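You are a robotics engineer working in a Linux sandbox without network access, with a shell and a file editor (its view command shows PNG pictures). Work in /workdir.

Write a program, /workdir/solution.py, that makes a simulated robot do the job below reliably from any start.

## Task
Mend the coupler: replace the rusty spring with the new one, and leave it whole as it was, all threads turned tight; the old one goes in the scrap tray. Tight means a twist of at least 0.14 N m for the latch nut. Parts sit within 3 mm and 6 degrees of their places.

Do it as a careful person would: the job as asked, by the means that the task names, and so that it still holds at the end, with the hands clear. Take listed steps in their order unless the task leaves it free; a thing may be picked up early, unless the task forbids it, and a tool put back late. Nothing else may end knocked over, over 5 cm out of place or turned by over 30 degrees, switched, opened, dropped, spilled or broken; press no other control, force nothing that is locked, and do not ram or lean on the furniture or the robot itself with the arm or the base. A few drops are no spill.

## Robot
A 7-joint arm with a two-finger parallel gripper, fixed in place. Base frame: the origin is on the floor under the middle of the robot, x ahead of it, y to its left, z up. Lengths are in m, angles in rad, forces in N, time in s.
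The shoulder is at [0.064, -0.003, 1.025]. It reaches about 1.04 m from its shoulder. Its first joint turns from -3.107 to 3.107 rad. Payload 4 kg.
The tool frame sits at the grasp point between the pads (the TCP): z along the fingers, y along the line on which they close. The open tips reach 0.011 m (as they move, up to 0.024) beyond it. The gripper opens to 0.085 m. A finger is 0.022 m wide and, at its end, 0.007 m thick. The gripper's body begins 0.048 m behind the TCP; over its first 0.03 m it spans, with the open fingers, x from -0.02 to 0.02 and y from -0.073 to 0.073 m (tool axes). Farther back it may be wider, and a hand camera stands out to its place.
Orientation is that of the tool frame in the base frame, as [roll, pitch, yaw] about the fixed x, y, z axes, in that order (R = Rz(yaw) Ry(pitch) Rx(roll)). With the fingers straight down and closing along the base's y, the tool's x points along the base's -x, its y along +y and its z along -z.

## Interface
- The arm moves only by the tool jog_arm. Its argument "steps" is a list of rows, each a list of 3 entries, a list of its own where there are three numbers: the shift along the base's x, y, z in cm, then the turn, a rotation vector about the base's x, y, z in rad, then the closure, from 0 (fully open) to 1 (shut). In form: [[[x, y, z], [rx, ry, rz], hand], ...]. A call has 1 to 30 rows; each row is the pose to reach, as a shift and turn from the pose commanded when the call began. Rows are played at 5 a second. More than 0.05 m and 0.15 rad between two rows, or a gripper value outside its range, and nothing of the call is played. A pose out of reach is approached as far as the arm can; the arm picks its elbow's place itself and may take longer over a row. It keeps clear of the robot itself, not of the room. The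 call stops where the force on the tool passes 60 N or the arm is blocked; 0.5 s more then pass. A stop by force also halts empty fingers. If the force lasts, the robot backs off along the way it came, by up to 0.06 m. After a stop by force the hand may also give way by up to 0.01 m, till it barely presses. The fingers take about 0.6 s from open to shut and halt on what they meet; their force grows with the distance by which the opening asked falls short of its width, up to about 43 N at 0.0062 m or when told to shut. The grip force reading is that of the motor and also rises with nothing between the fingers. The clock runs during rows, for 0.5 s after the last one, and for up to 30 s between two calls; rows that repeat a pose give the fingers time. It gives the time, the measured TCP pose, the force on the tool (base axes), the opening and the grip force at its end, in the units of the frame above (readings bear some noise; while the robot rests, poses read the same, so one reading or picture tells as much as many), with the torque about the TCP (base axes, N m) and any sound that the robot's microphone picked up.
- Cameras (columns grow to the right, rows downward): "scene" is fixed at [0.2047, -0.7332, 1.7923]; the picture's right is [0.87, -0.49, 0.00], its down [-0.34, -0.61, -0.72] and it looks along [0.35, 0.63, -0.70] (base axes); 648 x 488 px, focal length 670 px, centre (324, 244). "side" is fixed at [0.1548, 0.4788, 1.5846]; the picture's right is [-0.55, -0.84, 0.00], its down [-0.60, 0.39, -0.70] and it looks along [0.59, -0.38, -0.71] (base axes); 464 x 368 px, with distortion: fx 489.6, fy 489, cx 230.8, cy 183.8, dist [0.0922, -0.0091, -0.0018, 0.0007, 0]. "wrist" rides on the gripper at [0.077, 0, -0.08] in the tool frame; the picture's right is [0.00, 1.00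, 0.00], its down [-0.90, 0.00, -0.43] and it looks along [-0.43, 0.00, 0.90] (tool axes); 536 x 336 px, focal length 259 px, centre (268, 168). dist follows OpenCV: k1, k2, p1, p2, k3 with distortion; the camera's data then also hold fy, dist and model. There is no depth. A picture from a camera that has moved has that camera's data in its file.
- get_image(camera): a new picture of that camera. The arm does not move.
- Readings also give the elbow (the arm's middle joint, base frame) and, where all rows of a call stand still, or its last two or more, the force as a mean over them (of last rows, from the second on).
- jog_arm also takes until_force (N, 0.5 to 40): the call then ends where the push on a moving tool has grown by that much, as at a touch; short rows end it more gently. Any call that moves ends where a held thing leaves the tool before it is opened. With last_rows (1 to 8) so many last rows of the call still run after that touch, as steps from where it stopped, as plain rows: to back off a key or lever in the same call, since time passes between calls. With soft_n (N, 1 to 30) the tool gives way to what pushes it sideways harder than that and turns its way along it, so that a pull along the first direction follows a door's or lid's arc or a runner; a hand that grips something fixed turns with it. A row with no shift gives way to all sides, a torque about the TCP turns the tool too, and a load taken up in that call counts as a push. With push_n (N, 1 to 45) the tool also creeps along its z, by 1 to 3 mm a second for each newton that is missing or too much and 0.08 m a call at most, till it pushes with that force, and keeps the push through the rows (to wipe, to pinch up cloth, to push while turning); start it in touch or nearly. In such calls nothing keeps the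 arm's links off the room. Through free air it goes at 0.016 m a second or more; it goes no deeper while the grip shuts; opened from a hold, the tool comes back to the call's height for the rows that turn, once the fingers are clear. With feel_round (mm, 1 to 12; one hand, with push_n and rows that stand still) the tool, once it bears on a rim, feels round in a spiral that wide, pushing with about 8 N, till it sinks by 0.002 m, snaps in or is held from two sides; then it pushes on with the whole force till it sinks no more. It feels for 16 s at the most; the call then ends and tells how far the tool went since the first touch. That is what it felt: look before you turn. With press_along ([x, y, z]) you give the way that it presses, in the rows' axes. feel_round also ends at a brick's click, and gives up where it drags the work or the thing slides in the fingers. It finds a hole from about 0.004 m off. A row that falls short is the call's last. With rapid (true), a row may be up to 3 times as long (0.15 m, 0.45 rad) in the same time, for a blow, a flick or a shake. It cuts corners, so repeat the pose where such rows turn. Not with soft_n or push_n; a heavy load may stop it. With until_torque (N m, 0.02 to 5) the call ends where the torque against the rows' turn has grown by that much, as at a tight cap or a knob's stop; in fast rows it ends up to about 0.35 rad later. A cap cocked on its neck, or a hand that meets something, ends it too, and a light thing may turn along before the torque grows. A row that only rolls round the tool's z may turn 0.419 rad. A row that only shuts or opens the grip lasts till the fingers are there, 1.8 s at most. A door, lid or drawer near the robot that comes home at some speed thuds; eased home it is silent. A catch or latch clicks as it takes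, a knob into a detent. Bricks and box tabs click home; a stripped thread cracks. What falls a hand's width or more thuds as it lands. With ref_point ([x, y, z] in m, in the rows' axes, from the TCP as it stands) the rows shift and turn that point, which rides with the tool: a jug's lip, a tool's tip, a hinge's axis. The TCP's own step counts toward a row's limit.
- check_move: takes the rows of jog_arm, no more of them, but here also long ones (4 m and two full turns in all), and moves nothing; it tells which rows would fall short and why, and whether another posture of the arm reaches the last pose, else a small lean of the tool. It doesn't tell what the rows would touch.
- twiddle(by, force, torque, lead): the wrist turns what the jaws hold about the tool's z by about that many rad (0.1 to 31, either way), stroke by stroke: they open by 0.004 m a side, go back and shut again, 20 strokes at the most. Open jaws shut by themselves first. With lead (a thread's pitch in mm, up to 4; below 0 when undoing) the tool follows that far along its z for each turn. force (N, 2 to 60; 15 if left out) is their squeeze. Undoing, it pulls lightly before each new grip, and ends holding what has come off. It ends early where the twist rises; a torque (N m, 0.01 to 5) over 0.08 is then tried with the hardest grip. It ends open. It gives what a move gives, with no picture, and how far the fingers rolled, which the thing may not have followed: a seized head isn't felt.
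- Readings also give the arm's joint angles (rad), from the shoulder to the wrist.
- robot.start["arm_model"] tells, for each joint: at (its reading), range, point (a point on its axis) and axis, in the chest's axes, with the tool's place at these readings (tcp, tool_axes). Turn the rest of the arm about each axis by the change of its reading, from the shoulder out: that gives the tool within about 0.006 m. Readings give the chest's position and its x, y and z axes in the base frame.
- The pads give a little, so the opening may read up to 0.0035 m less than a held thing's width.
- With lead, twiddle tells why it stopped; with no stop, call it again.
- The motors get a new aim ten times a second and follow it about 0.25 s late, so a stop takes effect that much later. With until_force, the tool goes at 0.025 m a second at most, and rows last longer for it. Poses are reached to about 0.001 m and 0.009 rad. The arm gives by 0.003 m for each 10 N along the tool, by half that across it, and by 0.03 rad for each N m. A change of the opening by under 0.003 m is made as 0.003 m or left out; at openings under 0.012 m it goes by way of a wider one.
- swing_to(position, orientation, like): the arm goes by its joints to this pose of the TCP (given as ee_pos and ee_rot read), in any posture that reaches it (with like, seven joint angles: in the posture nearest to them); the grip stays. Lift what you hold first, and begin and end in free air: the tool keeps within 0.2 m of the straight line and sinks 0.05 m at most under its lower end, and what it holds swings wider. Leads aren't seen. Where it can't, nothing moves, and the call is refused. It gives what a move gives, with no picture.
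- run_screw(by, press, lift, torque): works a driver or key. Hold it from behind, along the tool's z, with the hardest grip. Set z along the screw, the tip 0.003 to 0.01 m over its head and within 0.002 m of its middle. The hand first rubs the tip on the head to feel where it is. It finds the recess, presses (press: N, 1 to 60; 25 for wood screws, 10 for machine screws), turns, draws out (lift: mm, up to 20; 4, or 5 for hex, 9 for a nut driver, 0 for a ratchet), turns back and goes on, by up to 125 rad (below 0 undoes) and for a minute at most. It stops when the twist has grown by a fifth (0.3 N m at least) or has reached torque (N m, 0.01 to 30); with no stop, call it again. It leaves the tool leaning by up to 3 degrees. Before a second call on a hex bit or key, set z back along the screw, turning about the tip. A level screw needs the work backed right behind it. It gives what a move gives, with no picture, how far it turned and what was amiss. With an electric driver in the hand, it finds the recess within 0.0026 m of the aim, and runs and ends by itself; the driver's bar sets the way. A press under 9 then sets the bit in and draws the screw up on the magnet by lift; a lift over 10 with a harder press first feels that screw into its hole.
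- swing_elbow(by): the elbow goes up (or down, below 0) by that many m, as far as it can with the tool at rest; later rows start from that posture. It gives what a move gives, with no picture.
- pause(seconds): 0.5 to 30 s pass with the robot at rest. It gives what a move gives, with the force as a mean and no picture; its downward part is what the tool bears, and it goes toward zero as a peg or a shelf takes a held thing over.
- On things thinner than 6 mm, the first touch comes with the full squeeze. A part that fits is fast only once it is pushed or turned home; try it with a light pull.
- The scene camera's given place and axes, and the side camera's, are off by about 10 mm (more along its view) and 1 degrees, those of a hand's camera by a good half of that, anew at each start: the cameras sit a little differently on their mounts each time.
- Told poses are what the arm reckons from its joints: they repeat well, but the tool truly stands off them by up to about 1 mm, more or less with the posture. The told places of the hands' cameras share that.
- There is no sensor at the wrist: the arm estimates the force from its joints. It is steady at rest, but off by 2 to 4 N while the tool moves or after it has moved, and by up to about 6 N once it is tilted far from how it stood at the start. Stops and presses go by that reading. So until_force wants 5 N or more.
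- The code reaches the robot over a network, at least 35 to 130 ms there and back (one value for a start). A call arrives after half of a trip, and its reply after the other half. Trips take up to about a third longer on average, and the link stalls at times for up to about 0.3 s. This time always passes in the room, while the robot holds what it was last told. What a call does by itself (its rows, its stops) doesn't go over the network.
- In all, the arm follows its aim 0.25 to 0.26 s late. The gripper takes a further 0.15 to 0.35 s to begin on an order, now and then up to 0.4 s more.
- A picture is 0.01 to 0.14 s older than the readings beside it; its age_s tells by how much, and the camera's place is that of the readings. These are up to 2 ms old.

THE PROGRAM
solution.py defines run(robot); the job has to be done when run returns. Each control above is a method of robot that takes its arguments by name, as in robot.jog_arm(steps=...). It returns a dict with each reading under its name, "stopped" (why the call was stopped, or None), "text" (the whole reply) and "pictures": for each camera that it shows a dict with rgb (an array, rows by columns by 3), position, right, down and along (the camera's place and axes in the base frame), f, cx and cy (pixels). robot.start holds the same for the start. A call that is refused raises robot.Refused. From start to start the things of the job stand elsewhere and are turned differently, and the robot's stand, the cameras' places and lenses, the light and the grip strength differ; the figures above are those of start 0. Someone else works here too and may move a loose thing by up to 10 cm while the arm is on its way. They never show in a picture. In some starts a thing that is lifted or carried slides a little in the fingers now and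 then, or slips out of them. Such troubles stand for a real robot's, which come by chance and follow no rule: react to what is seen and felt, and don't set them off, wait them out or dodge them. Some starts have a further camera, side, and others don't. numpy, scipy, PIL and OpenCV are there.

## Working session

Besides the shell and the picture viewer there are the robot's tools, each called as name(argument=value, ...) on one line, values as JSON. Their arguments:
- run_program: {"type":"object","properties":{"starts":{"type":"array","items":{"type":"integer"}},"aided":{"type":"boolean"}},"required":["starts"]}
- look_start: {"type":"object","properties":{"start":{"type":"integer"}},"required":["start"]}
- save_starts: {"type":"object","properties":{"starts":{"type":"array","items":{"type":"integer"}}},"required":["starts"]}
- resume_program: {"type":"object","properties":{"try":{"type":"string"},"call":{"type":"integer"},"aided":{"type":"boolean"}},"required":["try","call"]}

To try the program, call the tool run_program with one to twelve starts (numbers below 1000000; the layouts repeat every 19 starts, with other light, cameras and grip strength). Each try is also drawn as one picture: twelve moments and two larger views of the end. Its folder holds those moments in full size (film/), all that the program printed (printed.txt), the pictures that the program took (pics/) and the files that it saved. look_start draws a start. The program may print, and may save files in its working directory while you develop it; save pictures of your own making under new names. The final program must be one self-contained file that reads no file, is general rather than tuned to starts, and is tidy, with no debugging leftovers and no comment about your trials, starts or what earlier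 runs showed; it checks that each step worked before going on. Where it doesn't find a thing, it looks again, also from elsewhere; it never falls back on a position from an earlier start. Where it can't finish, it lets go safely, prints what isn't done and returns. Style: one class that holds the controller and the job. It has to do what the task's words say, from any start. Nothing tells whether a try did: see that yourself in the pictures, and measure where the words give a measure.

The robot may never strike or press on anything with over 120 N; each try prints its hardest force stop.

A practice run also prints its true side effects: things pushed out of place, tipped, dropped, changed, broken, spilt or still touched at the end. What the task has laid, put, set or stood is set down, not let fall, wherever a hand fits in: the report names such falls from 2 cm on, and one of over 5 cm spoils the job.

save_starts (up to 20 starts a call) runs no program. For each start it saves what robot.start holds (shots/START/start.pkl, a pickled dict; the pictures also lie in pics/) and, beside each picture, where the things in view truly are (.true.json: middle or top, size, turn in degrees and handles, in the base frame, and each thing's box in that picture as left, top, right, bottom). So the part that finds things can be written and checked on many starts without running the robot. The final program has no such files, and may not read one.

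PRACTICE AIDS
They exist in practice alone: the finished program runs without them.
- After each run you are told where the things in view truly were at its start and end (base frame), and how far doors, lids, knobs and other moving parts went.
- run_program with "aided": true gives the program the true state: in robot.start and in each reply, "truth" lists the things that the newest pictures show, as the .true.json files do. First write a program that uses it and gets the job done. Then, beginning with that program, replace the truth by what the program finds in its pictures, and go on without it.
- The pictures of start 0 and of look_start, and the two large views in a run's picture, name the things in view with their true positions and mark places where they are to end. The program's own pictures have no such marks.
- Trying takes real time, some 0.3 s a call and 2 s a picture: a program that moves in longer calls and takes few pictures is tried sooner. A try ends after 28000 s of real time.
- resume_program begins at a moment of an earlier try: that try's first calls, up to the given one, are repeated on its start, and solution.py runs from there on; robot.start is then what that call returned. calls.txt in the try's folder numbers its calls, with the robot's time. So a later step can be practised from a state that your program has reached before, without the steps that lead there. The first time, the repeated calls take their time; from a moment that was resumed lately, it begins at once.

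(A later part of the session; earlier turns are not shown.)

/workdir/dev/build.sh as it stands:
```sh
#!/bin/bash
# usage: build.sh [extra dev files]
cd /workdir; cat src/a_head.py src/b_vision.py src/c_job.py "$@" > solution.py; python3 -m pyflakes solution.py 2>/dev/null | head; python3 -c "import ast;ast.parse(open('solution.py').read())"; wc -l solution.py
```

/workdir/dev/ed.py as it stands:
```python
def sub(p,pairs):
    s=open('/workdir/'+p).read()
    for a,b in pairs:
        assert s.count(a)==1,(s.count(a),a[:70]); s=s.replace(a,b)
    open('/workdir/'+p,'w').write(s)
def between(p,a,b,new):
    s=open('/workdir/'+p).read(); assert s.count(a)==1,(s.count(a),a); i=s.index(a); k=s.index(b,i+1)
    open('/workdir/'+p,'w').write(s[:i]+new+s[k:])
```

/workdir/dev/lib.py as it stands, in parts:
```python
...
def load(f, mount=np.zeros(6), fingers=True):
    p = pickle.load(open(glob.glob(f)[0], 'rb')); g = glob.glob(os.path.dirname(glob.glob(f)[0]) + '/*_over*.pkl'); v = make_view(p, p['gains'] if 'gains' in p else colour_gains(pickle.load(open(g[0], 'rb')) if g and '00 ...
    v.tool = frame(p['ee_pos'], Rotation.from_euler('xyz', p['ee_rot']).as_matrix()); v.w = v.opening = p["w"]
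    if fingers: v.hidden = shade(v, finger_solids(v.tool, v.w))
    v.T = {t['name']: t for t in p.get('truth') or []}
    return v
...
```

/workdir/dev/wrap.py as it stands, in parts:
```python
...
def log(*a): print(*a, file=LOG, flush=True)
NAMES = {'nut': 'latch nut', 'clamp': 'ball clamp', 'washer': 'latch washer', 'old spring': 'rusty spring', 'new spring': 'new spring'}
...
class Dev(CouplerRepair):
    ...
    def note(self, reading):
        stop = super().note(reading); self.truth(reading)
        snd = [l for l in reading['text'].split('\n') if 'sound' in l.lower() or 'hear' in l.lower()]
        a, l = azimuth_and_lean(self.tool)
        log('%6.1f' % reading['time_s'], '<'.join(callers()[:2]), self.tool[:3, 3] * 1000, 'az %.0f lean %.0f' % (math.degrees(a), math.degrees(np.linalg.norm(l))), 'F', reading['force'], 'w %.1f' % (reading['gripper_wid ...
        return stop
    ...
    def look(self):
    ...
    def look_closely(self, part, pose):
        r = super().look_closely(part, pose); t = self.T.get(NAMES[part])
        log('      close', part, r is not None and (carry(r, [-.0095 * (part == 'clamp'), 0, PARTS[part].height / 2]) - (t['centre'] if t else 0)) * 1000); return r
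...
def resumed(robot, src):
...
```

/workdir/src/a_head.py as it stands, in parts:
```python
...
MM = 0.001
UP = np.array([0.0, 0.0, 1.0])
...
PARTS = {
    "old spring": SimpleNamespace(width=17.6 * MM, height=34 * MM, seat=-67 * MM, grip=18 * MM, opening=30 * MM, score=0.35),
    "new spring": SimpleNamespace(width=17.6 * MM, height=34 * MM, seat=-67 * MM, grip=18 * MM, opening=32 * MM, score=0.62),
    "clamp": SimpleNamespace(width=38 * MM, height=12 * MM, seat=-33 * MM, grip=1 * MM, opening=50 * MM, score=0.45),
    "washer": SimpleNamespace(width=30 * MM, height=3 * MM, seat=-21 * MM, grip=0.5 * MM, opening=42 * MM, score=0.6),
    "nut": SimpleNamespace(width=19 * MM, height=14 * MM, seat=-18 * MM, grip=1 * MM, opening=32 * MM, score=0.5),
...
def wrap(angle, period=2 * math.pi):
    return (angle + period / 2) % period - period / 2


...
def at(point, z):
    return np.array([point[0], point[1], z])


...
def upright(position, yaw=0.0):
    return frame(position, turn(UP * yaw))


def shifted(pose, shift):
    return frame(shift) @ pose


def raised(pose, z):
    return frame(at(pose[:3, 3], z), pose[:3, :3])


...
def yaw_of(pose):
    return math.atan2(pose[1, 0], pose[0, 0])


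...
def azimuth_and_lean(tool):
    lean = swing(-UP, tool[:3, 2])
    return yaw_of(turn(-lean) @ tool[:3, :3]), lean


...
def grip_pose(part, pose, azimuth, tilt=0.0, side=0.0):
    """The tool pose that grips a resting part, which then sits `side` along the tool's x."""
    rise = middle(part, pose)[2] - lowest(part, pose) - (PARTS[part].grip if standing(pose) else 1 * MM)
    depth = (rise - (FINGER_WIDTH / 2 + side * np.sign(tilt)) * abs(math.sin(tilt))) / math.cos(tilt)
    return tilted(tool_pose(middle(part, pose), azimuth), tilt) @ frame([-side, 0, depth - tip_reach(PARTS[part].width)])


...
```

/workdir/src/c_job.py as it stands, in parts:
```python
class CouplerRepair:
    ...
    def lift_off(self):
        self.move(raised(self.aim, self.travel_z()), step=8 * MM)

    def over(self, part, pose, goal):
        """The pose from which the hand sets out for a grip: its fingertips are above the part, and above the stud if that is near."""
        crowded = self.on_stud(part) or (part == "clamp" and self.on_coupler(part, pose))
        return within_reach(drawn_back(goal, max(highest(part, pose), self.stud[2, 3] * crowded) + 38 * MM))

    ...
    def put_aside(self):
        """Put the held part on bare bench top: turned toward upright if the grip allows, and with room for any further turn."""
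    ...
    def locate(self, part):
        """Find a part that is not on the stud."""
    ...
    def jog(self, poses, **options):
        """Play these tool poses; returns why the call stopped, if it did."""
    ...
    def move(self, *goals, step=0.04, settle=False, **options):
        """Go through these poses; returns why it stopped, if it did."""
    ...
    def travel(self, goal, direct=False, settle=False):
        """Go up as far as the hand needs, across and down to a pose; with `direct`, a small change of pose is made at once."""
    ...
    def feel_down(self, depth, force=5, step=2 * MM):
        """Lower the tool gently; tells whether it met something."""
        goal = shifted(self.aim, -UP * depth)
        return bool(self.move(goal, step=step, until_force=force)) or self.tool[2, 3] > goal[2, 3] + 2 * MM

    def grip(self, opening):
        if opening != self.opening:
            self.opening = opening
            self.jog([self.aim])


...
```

```bash
cd /workdir; sed -n 1,40p runs/016_start3/log.txt | cut -c1-230; ls runs/016_start3 runs/016_start3/film | head -60; grep -n "washer" runs/012_*/log.txt | head -20 | cut -c1-200
```

```text
 250.7 __init__<resumed [502.2 362.  896.5] az 118 lean 0 F [-0.4, -1.4, 1.3] w 30.7 q -0.3 0.2 1.2 1.2  
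 252.9 seek<locate [517.7 349.8 898. ] az 140 lean 0 F [-0.3, -0.6, 0.4] w 30.7 q -0.4 0.3 1.2 1.6  
      pic 000_seek
      sight nut 0.83 [-123.1   93.5 -110. ] up1 0.47 [-59.5   3.  -48.5] up0 0.46 [-57.9  12.5 -51. ] up-1 true (array([-125. ,   94.5, -109.9]), 0)
      settle nut [-123.1   93.5 -117. ] yaw -20.6
===== plain
 257.5 pick [465.7 514.6 894.9] az 50 lean 0 F [0.9, -0.7, 1.9] w 40.8 q -0.0 0.0 1.4 -0.0  
 260.2 pick [466.3 514.5 859.4] az 51 lean 0 F [-0.2, -2.2, 2.8] w 40.8 q -0.0 0.0 1.3 -0.0  
 261.6 feel_down<pick [466.8 515.2 857.6] az 50 lean 0 F [-1.3, -3.2, 7.7] w 41.1 q -0.0 0.0 1.3 -0.0  
 262.7 grip<take_hold [465.7 516.2 859.2] az 51 lean 0 F [-1.7, -1.0, 8.7] w 31.2 q -0.0 0.0 1.3 -0.0  
 264.3 lift_off [466.5 514.2 890.8] az 51 lean 0 F [-1.2, -1.1, 1.7] w 0.0 q -0.0 0.0 1.4 -0.0  stopped in row 5: the held thing left the tool; th IN [ 1.2 20.4 53.8] 3
!! the washer slipped out of the fingers
 265.5 grip<let_go [466.4 514.2 890.8] az 51 lean 0 F [-1.4, -1.3, 1.8] w 12.0 q -0.0 0.0 1.4 -0.0  
 266.3 rise<let_go [466.  513.8 897.3] az 51 lean 0 F [-0.4, -1.3, 0.6] w 12.0 q -0.0 0.0 1.4 -0.0  
 269.4 trace [466.5 514.  897. ] az 141 lean 0 F [-0.5, -1.2, 0.5] w 12.0 q -0.3 0.3 1.4 1.4  
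 270.8 grip<trace [466.4 514.1 897.1] az 141 lean 0 F [-0.4, -1.2, 0.4] w 60.3 q -0.3 0.3 1.4 1.4  
      pic 001_trace
 271.9 seek<locate [481.9 501.1 896.8] az 141 lean 0 F [0.2, -0.8, 0.4] w 60.3 q -0.3 0.3 1.4 1.5  
      pic 002_seek
      sight washer 0.40 [-41.1  -5.1 -56.5] up1 0.34 [-62.4   4.6 -56.5] up1 0.33 [-61.8   6.6 -56.5] up1 true (array([-20.8,  -1. , -19.9]), 3)
 273.3 grip<seek [481.7 501.3 896.7] az 141 lean 0 F [0.3, -0.8, 0.4] w 85.3 q -0.3 0.3 1.4 1.5  
 274.5 seek<locate [434.7 539.6 896. ] az 141 lean 0 F [-0.6, -1.9, 1.1] w 85.3 q -0.3 0.3 1.4 1.4  
      pic 003_seek
      sight washer 0.33 [-53.7  -1.3 -56.5] up1 0.26 [  2.  -22.3 -65.5] up1 0.22 [-51.2   8.2 -56.5] up1 true (array([-20.8,  -1. , -19.9]), 3)
 276.2 seek<locate [520.6 470.1 897.4] az 141 lean 0 F [-0.7, -0.7, 0.4] w 85.3 q -0.3 0.3 1.4 1.5  
      pic 004_seek
      sight washer 0.53 [-61.2  -4.2 -56.5] up1 0.38 [-57.9  12.1 -56.5] up1 0.33 [-28.8  -5.1 -56.5] up1 true (array([-20.8,  -1. , -19.9]), 3)
 278.5 seek<locate [605.3 400.9 898.7] az 141 lean 0 F [-0.9, -1.1, 0.3] w 85.3 q -0.3 0.3 1.5 1.7  
      pic 005_seek
      sight washer 0.31 [ -96.5  -39.3 -104.5] up1 0.23 [ -97.4   40.4 -104.5] up1 0.16 [-69.5   1.1 -56.5] up1 true (array([-20.8,  -1. , -19.9]), 3)
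 281.0 seek<locate [447.8 413.4 897.1] az 141 lean 0 F [0.1, -1.3, 1.1] w 85.3 q -0.4 0.3 1.2 1.4  
      pic 006_seek
      sight washer 0.34 [  6.3  10.6 -65.5] up1 0.32 [  5.9  12.3 -65.5] up1 0.31 [-43.9  14.3 -56.5] up1 true (array([-20.8,  -1. , -19.9]), 3)
 283.0 seek<locate [324.1 514.3 896.9] az 141 lean 0 F [-0.3, -2.3, 0.2] w 85.3 q -0.4 0.3 1.2 1.2  
      pic 007_seek
      sight washer 0.38 [-75.8 -25.7 -56.5] up1 0.33 [ -91.    42.3 -104.5] up1 0.29 [-38.9  13.5 -56.5] up1 true (array([-20.8,  -1. , -19.9]), 3)
 284.6 seek<locate [335.  622.2 897.2] az 141 lean 0 F [0.7, -1.8, 0.4] w 85.3 q -0.3 0.3 1.5 1.2  
      pic 008_seek
      sight washer 0.39 [137.4 -16.2 -65.5] up1 0.30 [ 252.6   43.4 -111.5] up1 0.27 [-15.4  -1.5 -65.5] up1 true (array([-20.8,  -1. , -19.9]), 3)
 286.1 seek<locate [438.9 653.5 897.2] az 141 lean 11 F [0.1, -0.9, 0.8] w 85.3 q -0.3 0.3 1.4 1.3  
runs/016_start3:
000_seek.pkl
001_trace.pkl
002_seek.pkl
003_seek.pkl
004_seek.pkl
005_seek.pkl
006_seek.pkl
007_seek.pkl
008_seek.pkl
009_seek.pkl
010_seek.pkl
011_overview.pkl
012_overview.pkl
013_overview.pkl
014_seek.pkl
calls.txt
film
film.png
log.txt
pics
printed.txt
solution.py

runs/016_start3/film:
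00_249s.png
01_249s.png
02_263s.png
03_263s.png
04_263s.png
05_279s.png
06_279s.png
07_294s.png
08_294s.png
09_294s.png
10_303s.png
11_303s.png
runs/012_start0/log.txt:126:      moved latch washer [0.68, 0.122, 0.838] -> [0.68, 0.122, 0.887] -103.0 0
runs/012_start0/log.txt:129:      moved latch washer [0.68, 0.122, 0.887] -> [0.566, 0.059, 0.885] -104.0 15
runs/012_start0/log.txt:133:      moved latch washer [0.566, 0.059, 0.885] -> [0.565, 0.051, 0.753] -86.0 0
runs/012_start0/log.txt:154:   TRUTH washer [  96.2  -95.  -103.2] {'name': 'latch washer', 'centre': [0.565, 0.051, 0.753], 'size': [0.03, 0.03, 0.003], 'yaw': -86.0, 'tilt': 0, 'foot_top_z': [0.752,
runs/012_start0/log.txt:159:===== washer
runs/012_start0/log.txt:162: 392.6 regain<washer [564.7  51.1 803. ] az -178 lean 0 F [2.1, 0.7, 0.1] w 50.6 q 0.8 -0.7 0.9 -2.7  
runs/012_start0/log.txt:168:FAILED the fingers missed the washer
runs/012_start0/log.txt:169:!! the fingers missed the washer
runs/012_start0/log.txt:180:      moved latch washer [0.566, 0.051, 0.753] -> [0.564, 0.043, 0.754] -85.0 0
runs/012_start0/log.txt:183:      moved latch washer [0.564, 0.043, 0.754] -> [0.564, 0.043, 0.885] -85.0 0
runs/012_start0/log.txt:185:      moved latch washer [0.564, 0.043, 0.885] -> [0.555, 0.201, 0.766] 5.0 0
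runs/012_start0/log.txt:188:      moved latch washer [0.555, 0.201, 0.766] -> [0.555, 0.202, 0.754] 5.0 0
runs/012_start59/log.txt:80:      moved latch washer [0.641, 0.248, 0.838] -> [0.641, 0.248, 0.887] 83.0 1
runs/012_start59/log.txt:83:      moved latch washer [0.641, 0.248, 0.887] -> [0.747, 0.307, 0.888] 83.0 10
runs/012_start59/log.txt:87:      moved latch washer [0.747, 0.307, 0.888] -> [0.749, 0.307, 0.753] 79.0 0
runs/012_start59/log.txt:108:   TRUTH washer [  72.   -99.4 -102.8] {'name': 'latch washer', 'centre': [0.749, 0.307, 0.753], 'size': [0.03, 0.03, 0.003], 'yaw': 79.0, 'tilt': 0, 'foot_top_z': [0.752,
runs/012_start59/log.txt:113:===== washer
runs/012_start59/log.txt:116: 340.4 regain<washer [744.4 307.6 801.9] az 172 lean 12 F [0.7, -0.8, -0.7] w 50.4 q -0.4 0.6 1.2 2.4  
runs/012_start59/log.txt:121:      moved latch washer [0.751, 0.308, 0.753] -> [0.751, 0.312, 0.753] 78.0 0
runs/012_start59/log.txt:123:FAILED the fingers missed the washer
```

```bash
cd /workdir; sed -n 159,172p runs/012_start0/log.txt | cut -c1-230; sed -n 113,126p runs/012_start59/log.txt | cut -c1-230; grep -n "take_hold" runs/013_start3/log.txt | cut -c1-200; cat dev/mont.py; cat dev/lib.py | head -40
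```

```text
===== washer
PLAN az -75 tilt 0.00 side 0 room 15.5
 389.0 grip<regain [565.4  51.2 896.6] az -104 lean 0 F [2.2, 0.7, -0.3] w 50.6 q 0.5 -0.3 1.1 -1.6  
 392.6 regain<washer [564.7  51.1 803. ] az -178 lean 0 F [2.1, 0.7, 0.1] w 50.6 q 0.8 -0.7 0.9 -2.7  
      pic 036_regain
 393.8 pick<regain [564.7  51.  800.9] az -179 lean 0 F [2.0, 0.6, 0.4] w 41.3 q 0.8 -0.7 0.9 -2.7  
 395.5 pick<regain [564.7  51.2 776. ] az -179 lean 0 F [2.5, -0.2, 1.3] w 41.3 q 0.7 -0.7 0.9 -2.6  
 396.9 grip<take_hold [565.6  52.3 778.6] az -179 lean 0 F [2.6, 1.4, 6.0] w 0.0 q 0.7 -0.7 0.9 -2.6  
 398.6 grip<take_hold [565.5  52.1 778.6] az -179 lean 0 F [2.3, 0.4, 0.7] w 40.6 q 0.7 -0.7 0.9 -2.6  
FAILED the fingers missed the washer
!! the fingers missed the washer
 399.8 grip<let_go [565.5  52.2 778.6] az -179 lean 0 F [2.1, 0.3, 0.6] w 52.8 q 0.7 -0.7 0.9 -2.6  
 401.1 rise<let_go [564.9  50.9 894.7] az -179 lean 0 F [2.1, -0.3, -0.2] w 52.8 q 0.8 -0.6 1.1 -2.7  
===== clamp2
===== washer
PLAN az 90 tilt -0.20 side -0 room 11.6
 336.4 grip<regain [748.7 306.6 895.9] az 82 lean 11 F [-0.1, -0.1, -1.3] w 50.4 q -0.3 0.3 1.4 0.9  
 340.4 regain<washer [744.4 307.6 801.9] az 172 lean 12 F [0.7, -0.8, -0.7] w 50.4 q -0.4 0.6 1.2 2.4  
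      pic 026_regain
 341.4 pick<regain [744.3 307.5 802.8] az 172 lean 12 F [1.2, -0.8, -0.5] w 41.3 q -0.4 0.6 1.2 2.4  
 343.1 pick<regain [744.5 307.7 777.4] az 172 lean 12 F [-0.4, -0.6, 0.5] w 41.3 q -0.4 0.6 1.2 2.3  
 344.5 grip<take_hold [744.9 307.9 779.8] az 172 lean 12 F [-1.1, -0.3, 2.0] w 0.0 q -0.4 0.6 1.2 2.3  
      moved latch washer [0.751, 0.308, 0.753] -> [0.751, 0.312, 0.753] 78.0 0
 345.6 grip<take_hold [744.3 307.6 777.6] az 172 lean 12 F [-0.7, -1.3, -2.0] w 40.8 q -0.4 0.6 1.2 2.3  
FAILED the fingers missed the washer
!! the fingers missed the washer
 347.0 grip<let_go [744.3 307.5 777.6] az 172 lean 12 F [-0.8, -1.4, -1.8] w 52.8 q -0.4 0.6 1.2 2.3  
 348.1 rise<let_go [743.7 307.8 896. ] az 172 lean 12 F [-0.6, 0.5, -2.1] w 52.8 q -0.4 0.5 1.4 2.4  
31: 237.6 grip<take_hold [466.8 514.  865.6] az -140 lean 1 F [-0.2, -0.8, 0.5] w 18.7 q -0.6 0.5 1.4 2.7  
43: 257.4 grip<take_hold [466.  514.2 848.1] az 140 lean 0 F [-0.3, -0.7, 0.4] w 38.0 q -0.4 0.3 1.3 1.4  
58: 283.1 grip<take_hold [466.6 514.  832.2] az 140 lean 0 F [0.4, -2.1, 1.1] w 17.2 q -0.4 0.3 1.3 1.4  
84: 310.0 grip<take_hold [598.1 324.9 787. ] az 140 lean 0 F [0.1, -1.3, 1.3] w 17.2 q -0.4 0.4 1.1 1.7  
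105: 336.4 grip<take_hold [165.7 615.2 765.8] az 73 lean 0 F [-0.2, -2.3, 0.5] w 38.0 q -0.1 0.1 1.0 -0.2  
141: 379.3 grip<take_hold [167.1 620.8 766. ] az 73 lean 0 F [0.6, -1.1, 0.9] w 38.0 q -0.1 0.1 1.0 -0.2  
169: 407.3 grip<take_hold [502.5 362.7 765.1] az 140 lean 0 F [-0.4, -1.1, 2.2] w 21.6 q -0.4 0.4 0.9 1.5  
import sys, cv2, numpy as np, pickle
def load(f):
    if f.endswith('.pkl'): return pickle.load(open(f,'rb'))['rgb'][:,:,::-1].copy()
    return cv2.imread(f)
def mont(files, out='/workdir/v/a.png', cols=2, s=1.0, crop=None):
    ims=[]
    for f in files:
        im=load(f) if isinstance(f,str) else f
        if crop: im=im[crop[1]:crop[3],crop[0]:crop[2]]
        ims.append(cv2.resize(im,None,fx=s,fy=s,interpolation=cv2.INTER_CUBIC if s>=1 else cv2.INTER_AREA))
    h=max(i.shape[0] for i in ims); w=max(i.shape[1] for i in ims)
    ims=[cv2.copyMakeBorder(i,0,h-i.shape[0],0,w-i.shape[1],cv2.BORDER_CONSTANT) for i in ims]
    while len(ims)%cols: ims.append(np.zeros_like(ims[0]))
    cv2.imwrite(out,np.vstack([np.hstack(ims[i:i+cols]) for i in range(0,len(ims),cols)]))
if __name__=='__main__':
    cols=int(sys.argv[1]); s=float(sys.argv[2]); crop=None; fs=sys.argv[3:]
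    if ',' in fs[0]: crop=[int(x) for x in fs[0].split(',')]; fs=fs[1:]
    mont(fs,cols=cols,s=s,crop=crop)
import os, glob, pickle, json, sys
sys.path.insert(0,'/workdir/dev')
for _f in sorted(glob.glob('/workdir/src/[ab]*.py')): exec(compile(open(_f).read(), _f, 'exec'))
from mont import mont
np.set_printoptions(precision=2, suppress=True, linewidth=200)
def load(f, mount=np.zeros(6), fingers=True):
    p = pickle.load(open(glob.glob(f)[0], 'rb')); g = glob.glob(os.path.dirname(glob.glob(f)[0]) + '/*_over*.pkl'); v = make_view(p, p['gains'] if 'gains' in p else colour_gains(pickle.load(open(g[0], 'rb')) if g and '006' in f else p)); v.raw = p; v.told = p.get('told', v.pose); v.pose = nudge(v.told, p.get('mount', mount) if not np.any(mount) else mount)
    v.tool = frame(p['ee_pos'], Rotation.from_euler('xyz', p['ee_rot']).as_matrix()); v.w = v.opening = p["w"]
    if fingers: v.hidden = shade(v, finger_solids(v.tool, v.w))
    v.T = {t['name']: t for t in p.get('truth') or []}
    return v
def draw(v, pts=(), edges=None, c=None, half=60, s=3, mask=None):
    im = np.clip(v.rgb, 0, 255).astype(np.uint8)[:, :, ::-1].copy()
    if mask is not None: im[mask > 0] = im[mask > 0] * 0.6 + np.array([0, 60, 0])
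    if c is None: c = np.mean(pts, 0)
    if half is None: x0 = y0 = 0
    else:
        x0, y0 = int(np.clip(c[0] - half, 0, im.shape[1] - 2 * half)), int(np.clip(c[1] - half, 0, im.shape[0] - 2 * half)); im = im[y0:y0 + 2 * half, x0:x0 + 2 * half]
    im = cv2.resize(im, None, fx=s, fy=s, interpolation=cv2.INTER_CUBIC)
    for P, col in ((pts, (0, 0, 255)), (edges.pixels if edges is not None else [], (0, 255, 0))):
        for q in P: cv2.circle(im, (int((q[0] - x0 + .5) * s), int((q[1] - y0 + .5) * s)), 1, col, -1)
    return im
```

```bash
cd /workdir; python3 - <<'E'
exec(open('/workdir/dev/ed.py').read())
sub('dev/wrap.py',[("'w %.1f' % (reading['gripper_width'] * 1000),","'w %.1f/%.0fN' % (reading['gripper_width'] * 1000, reading['finger_force']),")])
E
cat > dev/x4.py <<'E'
def true_pose(j, part):
    t = j.T[NAMES[part]]; return upright(np.array(t['centre']) - UP * PARTS[part].height / 2, 0.0)
def trial(j, pose, az, opening, press, targets, keep=False):
    W = 'washer'; log('=====', az, opening, press, targets)
    goal = grip_pose(W, pose, yaw_of(j.stud) + az); j.opening = opening * MM
    j.move(raised(j.aim, goal[2, 3] + 7 * MM)); j.move(shifted(goal, UP * 7 * MM)); j.move(shifted(goal, UP * 1 * MM), step=5 * MM)
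    j.feel_down(8 * MM, press)
    for t in targets: j.grip(t * MM)
    j.move(shifted(j.aim, UP * 9 * MM), step=4 * MM); j.jog([j.aim] * 8)
    j.held = W; j.hold = np.linalg.inv(goal) @ pose; j.look(); j.held = None
    if keep: j.held = W; j.tilt = 0.0; j.places.pop(W, None); return
    j.feel_down(8 * MM, 5); j.grip(opening * MM)
@guarded
def run(robot):
    j = resumed(robot, '013_start3'); W = 'washer'; j.places.pop('nut'); j.places['nut'] = upright(at(j.tool[:3, 3], j.bench_z))
    pose = j.places[W]; j.grip(36 * MM); j.travel(j.over(W, pose, grip_pose(W, pose, yaw_of(j.stud))))
    trial(j, pose, 0, 35, 6, [28.5])
    trial(j, pose, 0, 35, 6, [28.5, 0])
    trial(j, pose, -math.pi / 2, 36, 6, [26])
    trial(j, pose, -math.pi / 2, 36, 6, [28.5], True)
    j.lift_off(); j.put_aside(); pose = j.locate(W); j.travel(j.over(W, pose, grip_pose(W, pose, yaw_of(j.stud))), direct=True); pose = j.look_closely(W, pose)
    trial(j, pose, 0, 38, 6, [28.5])
    trial(j, pose, 0, 38, 6, [26])
    trial(j, pose, 0, 38, 6, [28.5, 0])
E
dev/build.sh dev/wrap.py dev/x4.py
```

```text
1728 solution.py
```

resume_program(try="013_start3", call=30, aided=true)

```text
start 3: the program ran to its end; ended at 261 s after 9 calls; force stops 0; side effects: none; picture: runs/017_start3/film.png
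truly, at the start (base frame, m): ball coupler middle [0.451, 0.527, 0.798], turned 140.0 degrees; new spring middle [0.598, 0.324, 0.761], turned 140.0 degrees; ball clamp middle [0.474, 0.508, 0.83], turned 140.0 degrees; latch washer middle [0.466, 0.514, 0.837], turned 140.0 degrees; latch nut middle [0.466, 0.514, 0.846], turned 140.0 degrees; rusty spring middle [0.466, 0.514, 0.807], turned 140.0 degrees; scrap top [0.258, 0.724, 0.744], turned 134.0 degrees; coupler leaflet middle [0.306, 0.353, 0.873], turned 134.0 degrees
truly, at the end (base frame, m): ball coupler middle [0.451, 0.527, 0.798], turned 140.0 degrees; new spring middle [0.598, 0.324, 0.761], turned 140.0 degrees; ball clamp middle [0.474, 0.507, 0.83], turned 142.0 degrees; latch washer middle [0.466, 0.514, 0.838], turned 140.0 degrees; latch nut middle [0.503, 0.362, 0.747], turned 88.0 degrees; rusty spring middle [0.466, 0.513, 0.807], turned 140.0 degrees; scrap top [0.258, 0.724, 0.744], turned 134.0 degrees; coupler leaflet middle [0.306, 0.353, 0.873], turned 134.0 degrees; latch parts tray middle [0.642, 0.345, 0.746], turned 140.0 degrees; scrap tray middle [0.258, 0.724, 0.754], turned 134.0 degrees; leg eye middle [0.566, 0.821, 0.752], turned 130.0 degrees; blue bullet plug middle [0.712, 0.24, 0.746], turned -45.0 degrees; blue bullet plug middle [0.735, 0.217, 0.746], turned -45.0 degrees; blue test lead middle [0.633, 0.139, 0.742]; brown bullet plug middle [0.158, 0.793, 0.746], turned -45.0 degrees; yellow bullet plug middle [0.751, 0.201, 0.746], turned -45.0 degrees
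 ~~~~~~^^^^^^^^^^^^^^^^^^^^^^^^^^^^^^^^^^^^^^^^^^
  File "solution.py", line 1569, in move
    raise InterruptedError(f"the arm was held up ({stop or 'out of reach'})")
InterruptedError: the arm was held up (stopped in row 3: the held thing left the tool; the commanded pose is now the measured one)
```

```bash
cd /workdir; d=$(ls -d runs/* | tail -1); echo $d; cut -c1-200 $d/log.txt | sed 's/ q [-0-9. ]*/ /; s/az .* F/F/' | head -120
```

```text
runs/017_start3
 250.7 __init__<resumed [502.2 362.  896.5] F [-0.4, -1.4, 1.3] w 30.7/0N 
 252.7 grip [502.  362.3 896.2] F [-0.2, -1.9, 0.8] w 35.9/0N 
 254.1  [466.5 514.5 895. ] F [0.1, -0.5, 1.0] w 35.9/0N 
===== 0 35 6 [28.5]
 255.0 trial [467.2 514.3 868.1] F [-0.1, -0.5, 1.0] w 35.9/0N 
 255.8 trial [465.6 515.  868. ] F [0.3, -0.1, 1.3] w 35.9/0N 
 256.8 trial [466.3 514.7 861. ] F [-0.2, -0.4, 1.5] w 35.9/0N 
 258.4 feel_down<trial [466.4 514.9 857.7] F [-0.2, -0.5, 3.3] w 35.9/0N stopped in row 5: the force on the tool changed by
 260.1 grip<trial [466.7 515.9 859.3] F [1.5, 1.6, 5.2] w 32.5/16N 
 261.3 trial [465.9 514.3 866.1] F [0.3, -2.0, 0.1] w 29.1/0N stopped in row 3: the held thing left the tool; th
Traceback (most recent call last):
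  File "solution.py", line 1695, in run
    try: f(robot)
         ~^^^^^^^
  File "solution.py", line 1721, in run
    trial(j, pose, 0, 35, 6, [28.5])
    ~~~~~^^^^^^^^^^^^^^^^^^^^^^^^^^^
  File "solution.py", line 1713, in trial
    j.move(shifted(j.aim, UP * 9 * MM), step=4 * MM); j.jog([j.aim] * 8)
    ~~~~~~^^^^^^^^^^^^^^^^^^^^^^^^^^^^^^^^^^^^^^^^^^
  File "solution.py", line 1569, in move
    raise InterruptedError(f"the arm was held up ({stop or 'out of reach'})")
InterruptedError: the arm was held up (stopped in row 3: the held thing left the tool; the commanded pose is now the measured one)
```

```bash
cd /workdir; cat > dev/x4.py <<'E'
def trial(j, pose, az, opening, hover, targets, push=0):
    W = 'washer'; log('=====', az, opening, hover, targets, push)
    goal = grip_pose(W, pose, yaw_of(j.stud) + az); j.grip(opening * MM)
    j.move(raised(j.aim, goal[2, 3] + 7 * MM)); j.move(shifted(goal, UP * 7 * MM), settle=True); j.move(shifted(goal, UP * 1 * MM), step=5 * MM, settle=True)
    j.feel_down(8 * MM, 6); j.jog([j.aim]); j.look()
    if hover: j.jog([shifted(j.aim, UP * hover * MM)] * 2); j.look()
    for t in targets: j.opening = t * MM; j.jog([j.aim] * 3, **(dict(push_n=push) if push else {})); j.look()
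    j.jog([shifted(j.aim, UP * k * MM) for k in (3, 6, 9, 9, 9, 9)]); j.look(); log('   true', j.T['latch washer']['centre'], j.T['latch washer']['tilt'], j.T['ball clamp']['centre'], j.T['ball clamp']['yaw'])
    j.grip(opening * MM)
@guarded
def run(robot):
    j = resumed(robot, '013_start3'); W = 'washer'; j.places.pop('nut'); j.places['nut'] = upright(at(j.tool[:3, 3], j.bench_z))
    pose = j.places[W]; j.grip(36 * MM); j.travel(j.over(W, pose, grip_pose(W, pose, yaw_of(j.stud))))
    trial(j, pose, 0, 34, 0, [28.5])
    trial(j, pose, 0, 34, -3, [28.5])
    trial(j, pose, -math.pi / 2, 34, 0, [28.5])
    trial(j, pose, -math.pi / 2, 34, -3, [28.5])
E
dev/build.sh dev/wrap.py dev/x4.py
```

```text
1721 solution.py
```

resume_program(try="013_start3", call=30, aided=true)

```text
start 3: the program ran to its end; ended at 299 s after 52 calls; force stops 0; side effects: none; picture: runs/018_start3/film.png
truly, at the start (base frame, m): ball coupler middle [0.451, 0.527, 0.798], turned 140.0 degrees; new spring middle [0.598, 0.324, 0.761], turned 140.0 degrees; ball clamp middle [0.474, 0.508, 0.83], turned 140.0 degrees; latch washer middle [0.466, 0.514, 0.837], turned 140.0 degrees; latch nut middle [0.466, 0.514, 0.846], turned 140.0 degrees; rusty spring middle [0.466, 0.514, 0.807], turned 140.0 degrees; scrap top [0.258, 0.724, 0.744], turned 134.0 degrees; coupler leaflet middle [0.306, 0.353, 0.873], turned 134.0 degrees
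truly, at the end (base frame, m): ball coupler middle [0.451, 0.527, 0.798], turned 140.0 degrees; new spring middle [0.598, 0.324, 0.761], turned 140.0 degrees; ball clamp middle [0.474, 0.508, 0.83], turned 141.0 degrees; latch washer middle [0.466, 0.514, 0.838], turned 137.0 degrees; latch nut middle [0.503, 0.362, 0.747], turned 88.0 degrees; rusty spring middle [0.466, 0.514, 0.807], turned 141.0 degrees; scrap top [0.258, 0.724, 0.744], turned 134.0 degrees; coupler leaflet middle [0.306, 0.353, 0.873], turned 134.0 degrees; latch parts tray middle [0.642, 0.345, 0.746], turned 140.0 degrees; scrap tray middle [0.258, 0.724, 0.754], turned 134.0 degrees; leg eye middle [0.566, 0.821, 0.752], turned 130.0 degrees; blue bullet plug middle [0.712, 0.24, 0.746], turned -45.0 degrees; blue bullet plug middle [0.735, 0.217, 0.746], turned -45.0 degrees; blue test lead middle [0.633, 0.139, 0.742]; brown bullet plug middle [0.158, 0.793, 0.746], turned -45.0 degrees; yellow bullet plug middle [0.751, 0.201, 0.746], turned -45.0 degrees
```

```bash
cd /workdir; d=$(ls -d runs/* | tail -1); echo $d; cut -c1-200 $d/log.txt | sed 's/ q [-0-9. ]*/ /; s/az .* F/F/' | head -120
```

```text
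runs/018_start3
 250.7 __init__<resumed [502.2 362.  896.5] F [-0.4, -1.4, 1.3] w 30.7/0N 
 252.7 grip [502.  362.3 896.2] F [-0.2, -1.9, 0.8] w 35.9/0N 
 254.1  [466.5 514.5 895. ] F [0.1, -0.5, 1.0] w 35.9/0N 
===== 0 34 0 [28.5] 0
 255.4 grip<trial [466.1 514.7 895.2] F [-1.2, -0.6, 1.0] w 32.8/0N 
 256.3 trial [466.5 514.4 868.2] F [-0.6, -1.5, 0.0] w 32.8/0N 
 257.3 trial [466.3 514.3 868.1] F [-0.5, -2.1, -0.1] w 32.8/0N 
 258.5 trial [466.5 514.6 861. ] F [-0.3, -0.9, 0.0] w 32.8/0N 
 260.1 feel_down<trial [466.3 514.6 859.8] F [0.0, -1.0, 1.7] w 33.3/0N stopped in row 5: the force on the tool changed by
 260.9 trial [466.4 514.7 859.8] F [0.2, -0.9, 1.3] w 32.8/0N 
      pic 000_trial
 262.3 trial [466.2 514.8 860.4] F [0.3, -1.7, 3.7] w 29.9/28N 
      pic 001_trial
 263.5 trial [466.  514.1 868.4] F [0.0, -1.0, 0.4] w 18.7/0N stopped in row 4: the held thing left the tool; th
      pic 002_trial
   true [0.467, 0.514, 0.838] 1 [0.474, 0.508, 0.83] 139.0
 264.4 grip<trial [466.1 513.9 868.3] F [-0.1, -1.0, 0.5] w 33.5/0N 
===== 0 34 -3 [28.5] 0
 265.1 trial [466.2 514.1 867.4] F [-0.1, -1.1, 0.5] w 33.5/0N 
 266.1 trial [466.2 514.2 867.3] F [-0.6, -1.5, 0.2] w 33.5/0N 
 267.3 trial [465.9 514.4 861.7] F [-0.4, -1.3, 0.2] w 33.5/0N 
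 268.9 feel_down<trial [466.1 514.4 859.7] F [-0.1, -1.3, 1.7] w 33.5/0N stopped in row 5: the force on the tool changed by
 269.6 trial [466.2 514.5 859.8] F [0.0, -1.1, 1.1] w 33.5/0N 
      pic 003_trial
 270.7 trial [466.2 514.6 859.7] F [-0.8, -2.0, 4.7] w 34.1/1N 
      pic 004_trial
 272.3 trial [466.  515.2 860.1] F [-1.4, -1.8, 5.1] w 29.9/8N 
      pic 005_trial
 274.2 trial [465.8 514.4 865.8] F [-0.5, -1.9, -0.5] w 26.8/0N 
      pic 006_trial
   true [0.466, 0.514, 0.838] 1 [0.475, 0.508, 0.83] 139.0
 275.4 grip<trial [465.8 514.4 865.8] F [-0.5, -1.9, -0.5] w 34.1/0N 
===== -1.5707963267948966 34 0 [28.5] 0
 276.2 trial [465.8 514.4 865.8] F [-0.5, -1.9, -0.4] w 34.1/0N 
 279.4 trial [466.6 515.  866.6] F [-0.2, -2.0, 0.4] w 34.1/0N 
 280.6 trial [466.5 514.3 861. ] F [0.1, -1.6, 1.1] w 34.1/0N 
 282.1 feel_down<trial [466.6 514.5 859.3] F [-0.9, -0.7, 1.9] w 34.1/0N stopped in row 5: the force on the tool changed by
 282.9 trial [466.8 514.5 859.3] F [-0.7, -0.5, 1.2] w 34.1/0N 
      pic 007_trial
 284.8 trial [466.7 514.5 859.9] F [-0.1, -1.1, 2.7] w 29.9/15N 
      pic 008_trial
      moved latch washer [0.467, 0.514, 0.837] -> [0.466, 0.514, 0.845] 142.0 0
 286.6 trial [466.1 514.4 867.8] F [-0.3, -1.1, 0.4] w 29.9/16N 
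      pic 009_trial
   true [0.466, 0.514, 0.845] 0 [0.475, 0.508, 0.83] 141.0
      moved latch washer [0.466, 0.514, 0.845] -> [0.466, 0.514, 0.838] 142.0 1
 287.9 grip<trial [466.2 514.4 867.8] F [-0.4, -1.1, 0.5] w 34.1/0N 
===== -1.5707963267948966 34 -3 [28.5] 0
 288.7 trial [466.4 514.4 867.1] F [0.1, -0.8, 1.0] w 34.1/0N 
 289.6 trial [466.2 514.5 866.8] F [-0.2, -0.9, 1.3] w 34.1/0N 
 290.8 trial [466.1 514.4 860.9] F [-0.5, -0.5, 0.3] w 34.1/0N 
 292.5 feel_down<trial [466.3 514.9 858.8] F [-0.3, -0.3, 1.3] w 34.1/1N stopped in row 5: the force on the tool changed by
 293.3 trial [466.3 515.  858.9] F [-0.3, -0.3, 0.9] w 34.1/0N 
      pic 010_trial
 294.5 trial [466.3 515.1 858.7] F [-1.0, -1.2, 4.3] w 34.1/1N 
      pic 011_trial
 296.1 trial [465.4 515.8 859.2] F [-1.1, -1.1, 5.9] w 31.7/18N 
      pic 012_trial
 298.0 trial [466.9 513.9 864.2] F [-0.3, -1.0, -0.5] w 28.9/0N stopped in row 6: the held thing left the tool; th
      pic 013_trial
   true [0.466, 0.514, 0.838] 1 [0.474, 0.508, 0.83] 141.0
 299.2 grip<trial [466.9 514.1 864.3] F [-0.3, -1.0, 0.2] w 34.1/0N 
```

```bash
cd /workdir; r=runs/018_start3; python3 dev/mont.py 4 2.6 198,130,338,270 $r/000*.pkl $r/001*.pkl $r/002*.pkl $r/005*.pkl $r/007*.pkl $r/008*.pkl $r/009*.pkl $r/012*.pkl
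```

```text
(no output)
```

View /workdir/v/a.png

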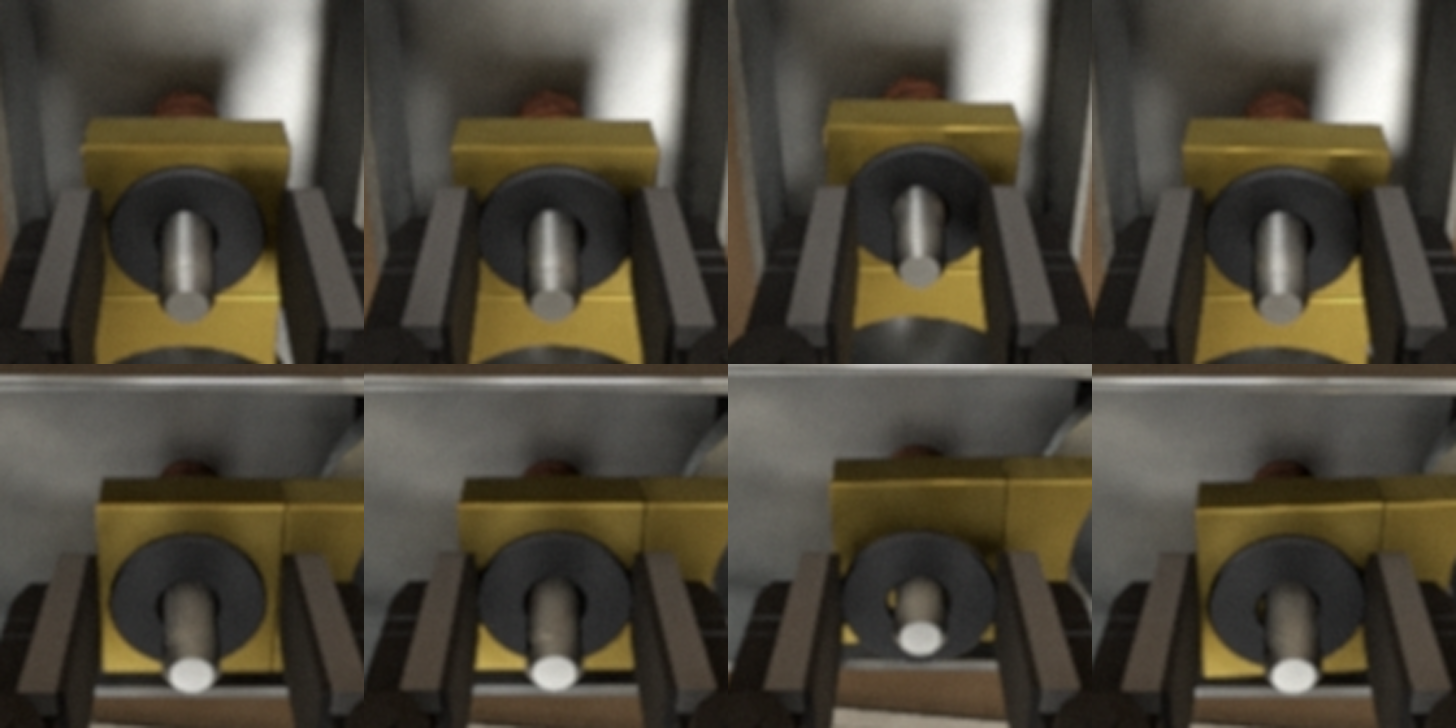

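```bash
cd /workdir; cat > dev/x4.py <<'E'
def trial(j, pose, az, opening, hover, targets, keep=False):
    W = 'washer'; log('=====', az, opening, hover, targets)
    goal = grip_pose(W, pose, az); j.opening = opening * MM
    j.move(raised(j.aim, goal[2, 3] + 6 * MM)); j.move(shifted(goal, UP * 6 * MM), settle=True)
    j.feel_down(12 * MM, 6)
    if hover: j.jog([shifted(j.aim, UP * hover * MM)] * 2)
    for t in targets: j.opening = t * MM; j.jog([j.aim] * 2)
    j.jog([shifted(j.aim, UP * k * MM) for k in (3, 6, 6, 6)])
    ok = j.reading['finger_force'] > 5 and j.reading['gripper_width'] > 0.028
    if ok and keep: j.held = W; j.hold = np.linalg.inv(goal) @ pose; j.tilt = 0.0; j.places.pop(W, None); return True
    if ok:
        a = j.aim; j.jog([shifted(a, [k * 0.015, k * 0.015, 0]) for k in (1, -1, 1, 0, 0, 0)]); j.feel_down(8 * MM, 5, 3 * MM)
    j.grip(40 * MM)
@guarded
def run(robot):
    j = resumed(robot, '013_start3'); W = 'washer'; j.places.pop('nut'); j.places['nut'] = upright(at(j.tool[:3, 3], j.bench_z))
    pose = j.places[W]; j.grip(38 * MM); j.travel(j.over(W, pose, grip_pose(W, pose, yaw_of(j.stud) - math.pi / 2)))
    for k in range(3):
        if trial(j, pose, yaw_of(j.stud) - math.pi / 2, 34, 0, [28.5], True): break
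    j.lift_off(); j.put_aside(); j.look(); az = azimuth_and_lean(j.tool)[0]
    for opening, hover, targets in ((37, 0, [28.5]), (37, 0, [26]), (37, 0, [28.5, 0]), (37, -4, [26]), (37, -4, [0]), (37, 1.0, [28.5]), (37, 2.0, [28.5])):
        j.look(); t = j.T['latch washer']; log('   true', t['centre'], t['tilt'])
        trial(j, upright(at(t['centre'], j.bench_z)), az, opening, hover, targets)
E
dev/build.sh dev/wrap.py dev/x4.py
```

```text
1727 solution.py
```

resume_program(try="013_start3", call=30, aided=true)

```text
start 3: the program ran to its end; ended at 263 s after 9 calls; force stops 0; side effects: none; picture: runs/019_start3/film.png
truly, at the start (base frame, m): ball coupler middle [0.451, 0.527, 0.798], turned 140.0 degrees; new spring middle [0.598, 0.324, 0.761], turned 140.0 degrees; ball clamp middle [0.474, 0.508, 0.83], turned 140.0 degrees; latch washer middle [0.466, 0.514, 0.837], turned 140.0 degrees; latch nut middle [0.466, 0.514, 0.846], turned 140.0 degrees; rusty spring middle [0.466, 0.514, 0.807], turned 140.0 degrees; scrap top [0.258, 0.724, 0.744], turned 134.0 degrees; coupler leaflet middle [0.306, 0.353, 0.873], turned 134.0 degrees
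truly, at the end (base frame, m): ball coupler middle [0.451, 0.527, 0.798], turned 140.0 degrees; new spring middle [0.598, 0.324, 0.761], turned 140.0 degrees; ball clamp middle [0.474, 0.507, 0.83], turned 140.0 degrees; latch washer middle [0.467, 0.514, 0.86], turned 137.0 degrees; latch nut middle [0.503, 0.362, 0.747], turned 88.0 degrees; rusty spring middle [0.467, 0.514, 0.807], turned 140.0 degrees; scrap top [0.258, 0.724, 0.744], turned 134.0 degrees; coupler leaflet middle [0.306, 0.353, 0.873], turned 134.0 degrees; latch parts tray middle [0.642, 0.345, 0.746], turned 140.0 degrees; scrap tray middle [0.258, 0.724, 0.754], turned 134.0 degrees; leg eye middle [0.566, 0.821, 0.752], turned 130.0 degrees; blue bullet plug middle [0.712, 0.24, 0.746], turned -45.0 degrees; blue bullet plug middle [0.735, 0.217, 0.746], turned -45.0 degrees; blue test lead middle [0.633, 0.139, 0.742]; brown bullet plug middle [0.158, 0.793, 0.746], turned -45.0 degrees; yellow bullet plug middle [0.751, 0.201, 0.746], turned -45.0 degrees
^^^^^^^^^^^^^^^^^^^^^^^^^^^^^^^^^^^^^
  File "solution.py", line 1565, in move
    stop = self.jog(poses[first:first + 22], **options)
  File "solution.py", line 1541, in jog
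    raise InterruptedError(f"the {part} slipped out of the fingers")
InterruptedError: the washer slipped out of the fingers
```

```bash
cd /workdir; d=$(ls -d runs/* | tail -1); echo $d; cut -c1-170 $d/log.txt | sed 's/ q [-0-9. ]*/ /; s/az .* F/F/' | grep -v "pic 0" | head -120
```

```text
runs/019_start3
 250.7 __init__<resumed [502.2 362.  896.5] F [-0.4, -1.4, 1.3] w 30.7/0N 
 252.7 grip [502.  362.3 896.2] F [-0.2, -1.9, 0.8] w 38.0/0N 
 255.1  [466.6 513.9 895.1] F [0.7, -0.2, 0.6] w 38.0/0N 
===== 0.8837880047067874 34 0 [28.5]
 256.4 trial [466.1 514.3 866.8] F [-0.5, -0.4, 1.2] w 34.1/0N 
 257.3 trial [466.2 515.1 866.7] F [-0.2, -1.3, 1.5] w 34.1/0N 
 259.3 feel_down<trial [466.5 515.3 858.8] F [-0.8, -1.3, 6.3] w 34.1/0N 
 260.7 trial [465.7 516.3 859.2] F [-0.8, -0.2, 7.2] w 31.2/18N 
 262.1 trial [465.7 516.2 859.3] F [1.3, 3.3, -0.7] w 31.2/18N 
 263.2 lift_off [466.5 514.7 882.5] F [-0.8, -1.6, 0.0] w 29.9/2N stopped in row 3: the held thing left the tool; th IN [-0.2  0.8 22.5]
Traceback (most recent call last):
  File "solution.py", line 1695, in run
    try: f(robot)
         ~^^^^^^^
  File "solution.py", line 1724, in run
    j.lift_off(); j.put_aside(); j.look(); az = azimuth_and_lean(j.tool)[0]
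    ~~~~~~~~~~^^
  File "solution.py", line 1086, in lift_off
    self.move(raised(self.aim, self.travel_z()), step=8 * MM)
    ~~~~~~~~~^^^^^^^^^^^^^^^^^^^^^^^^^^^^^^^^^^^^^^^^^^^^^^^^
  File "solution.py", line 1565, in move
    stop = self.jog(poses[first:first + 22], **options)
  File "solution.py", line 1541, in jog
    raise InterruptedError(f"the {part} slipped out of the fingers")
InterruptedError: the washer slipped out of the fingers
```

```bash
cd /workdir; tail -9 runs/019_start3/calls.txt | cut -c1-260; grep -h "feel_down" runs/013_start{3,38,44}/log.txt | sed 's/ q [-0-9. ]*/ /; s/az .* F/F/' | cut -c1-150 | grep -v "force on the tool changed" | head -30; python3 - <<'E'
import pickle
s=pickle.load(open('/workdir/shots/0/start.pkl','rb')); print(s.keys()); print(s['text'][:1500])
E
```

```text
31 250.8 s get_image
32 252.7 s jog_arm
33 255.1 s jog_arm
34 256.4 s jog_arm
35 257.3 s jog_arm
36 259.3 s jog_arm
37 260.7 s jog_arm
38 262.1 s jog_arm
39 263.2 s jog_arm
 234.5 feel_down<remove_nut [466.7 513.9 870.1] F [-0.5, -0.9, 2.2] w 18.7 
 317.4 feel_down<put_on_stud [466.  514.8 883.7] F [-0.8, -0.7, 0.0] w 17.2 IN [-0.5 -0.6 25.7] 1
 346.7 feel_down<put_on_stud [464.3 513.8 882.7] F [-1.2, -3.4, 5.5] w 38.0 IN [-7.5 -0.2 19.7] 0
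 387.2 feel_down<put_on_stud [466.4 514.9 865.5] F [0.5, -1.3, 0.1] w 38.0 IN [-10.3  -0.5  19.4] 0
 412.5 feel_down<put_on_stud [466.2 514.4 873.8] F [0.1, -2.5, 1.7] w 21.6 IN [-0.9  0.2 17.8] 0
 227.9 feel_down<remove_nut [679.  121.6 868.8] F [1.2, -0.7, 2.0] w 19.1 
 308.0 feel_down<put_on_stud [678.8 116.5 884.3] F [-0.3, 3.7, 1.3] w 17.2 IN [ 0.8 -0.  26.7] 1
 334.0 feel_down<put_on_stud [681.6 119.9 880. ] F [-0.6, -0.7, 6.2] w 38.0 IN [-5.3 -0.1 17. ] 0
 364.3 feel_down<put_on_stud [679.7 121.6 863.4] F [-0.5, -0.4, 0.7] w 38.0 IN [-9.7 -0.  20.4] 5
 388.6 feel_down<put_on_stud [679.5 122.3 872.4] F [1.4, -0.5, -0.4] w 18.8 IN [ 0.1 -0.5 17.4] 0
dict_keys(['stopped', 'text', 'time_s', 'ee_pos', 'ee_rot', 'force', 'ft_torque', 'gripper_width', 'finger_force', 'joint angles', 'elbow', 'chest position', 'chest axes', 'pictures', 'arm_model'])
time_s: 0.0
ee_pos: [0.2478, 0.2836, 1.1402]
ee_rot: [3.14, -0.002, 3.138]
force: [0.1, 0.1, 0.1]
ft_torque: [-0.03, -0.04, 0.01]
gripper_width: 0.0851
finger_force: 0.2
joint angles: [0.944, 0.063, -0.038, 1.492, 0.0, 1.587, 2.155]
elbow: [0.0798, 0.018, 1.4451]
chest position: [0.0, -0.0, 1.0249]
chest axes: [[1.0, 0.0004, 0.0], [-0.0004, 1.0, 0.0], [0.0, 0.0, 1.0]]
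```

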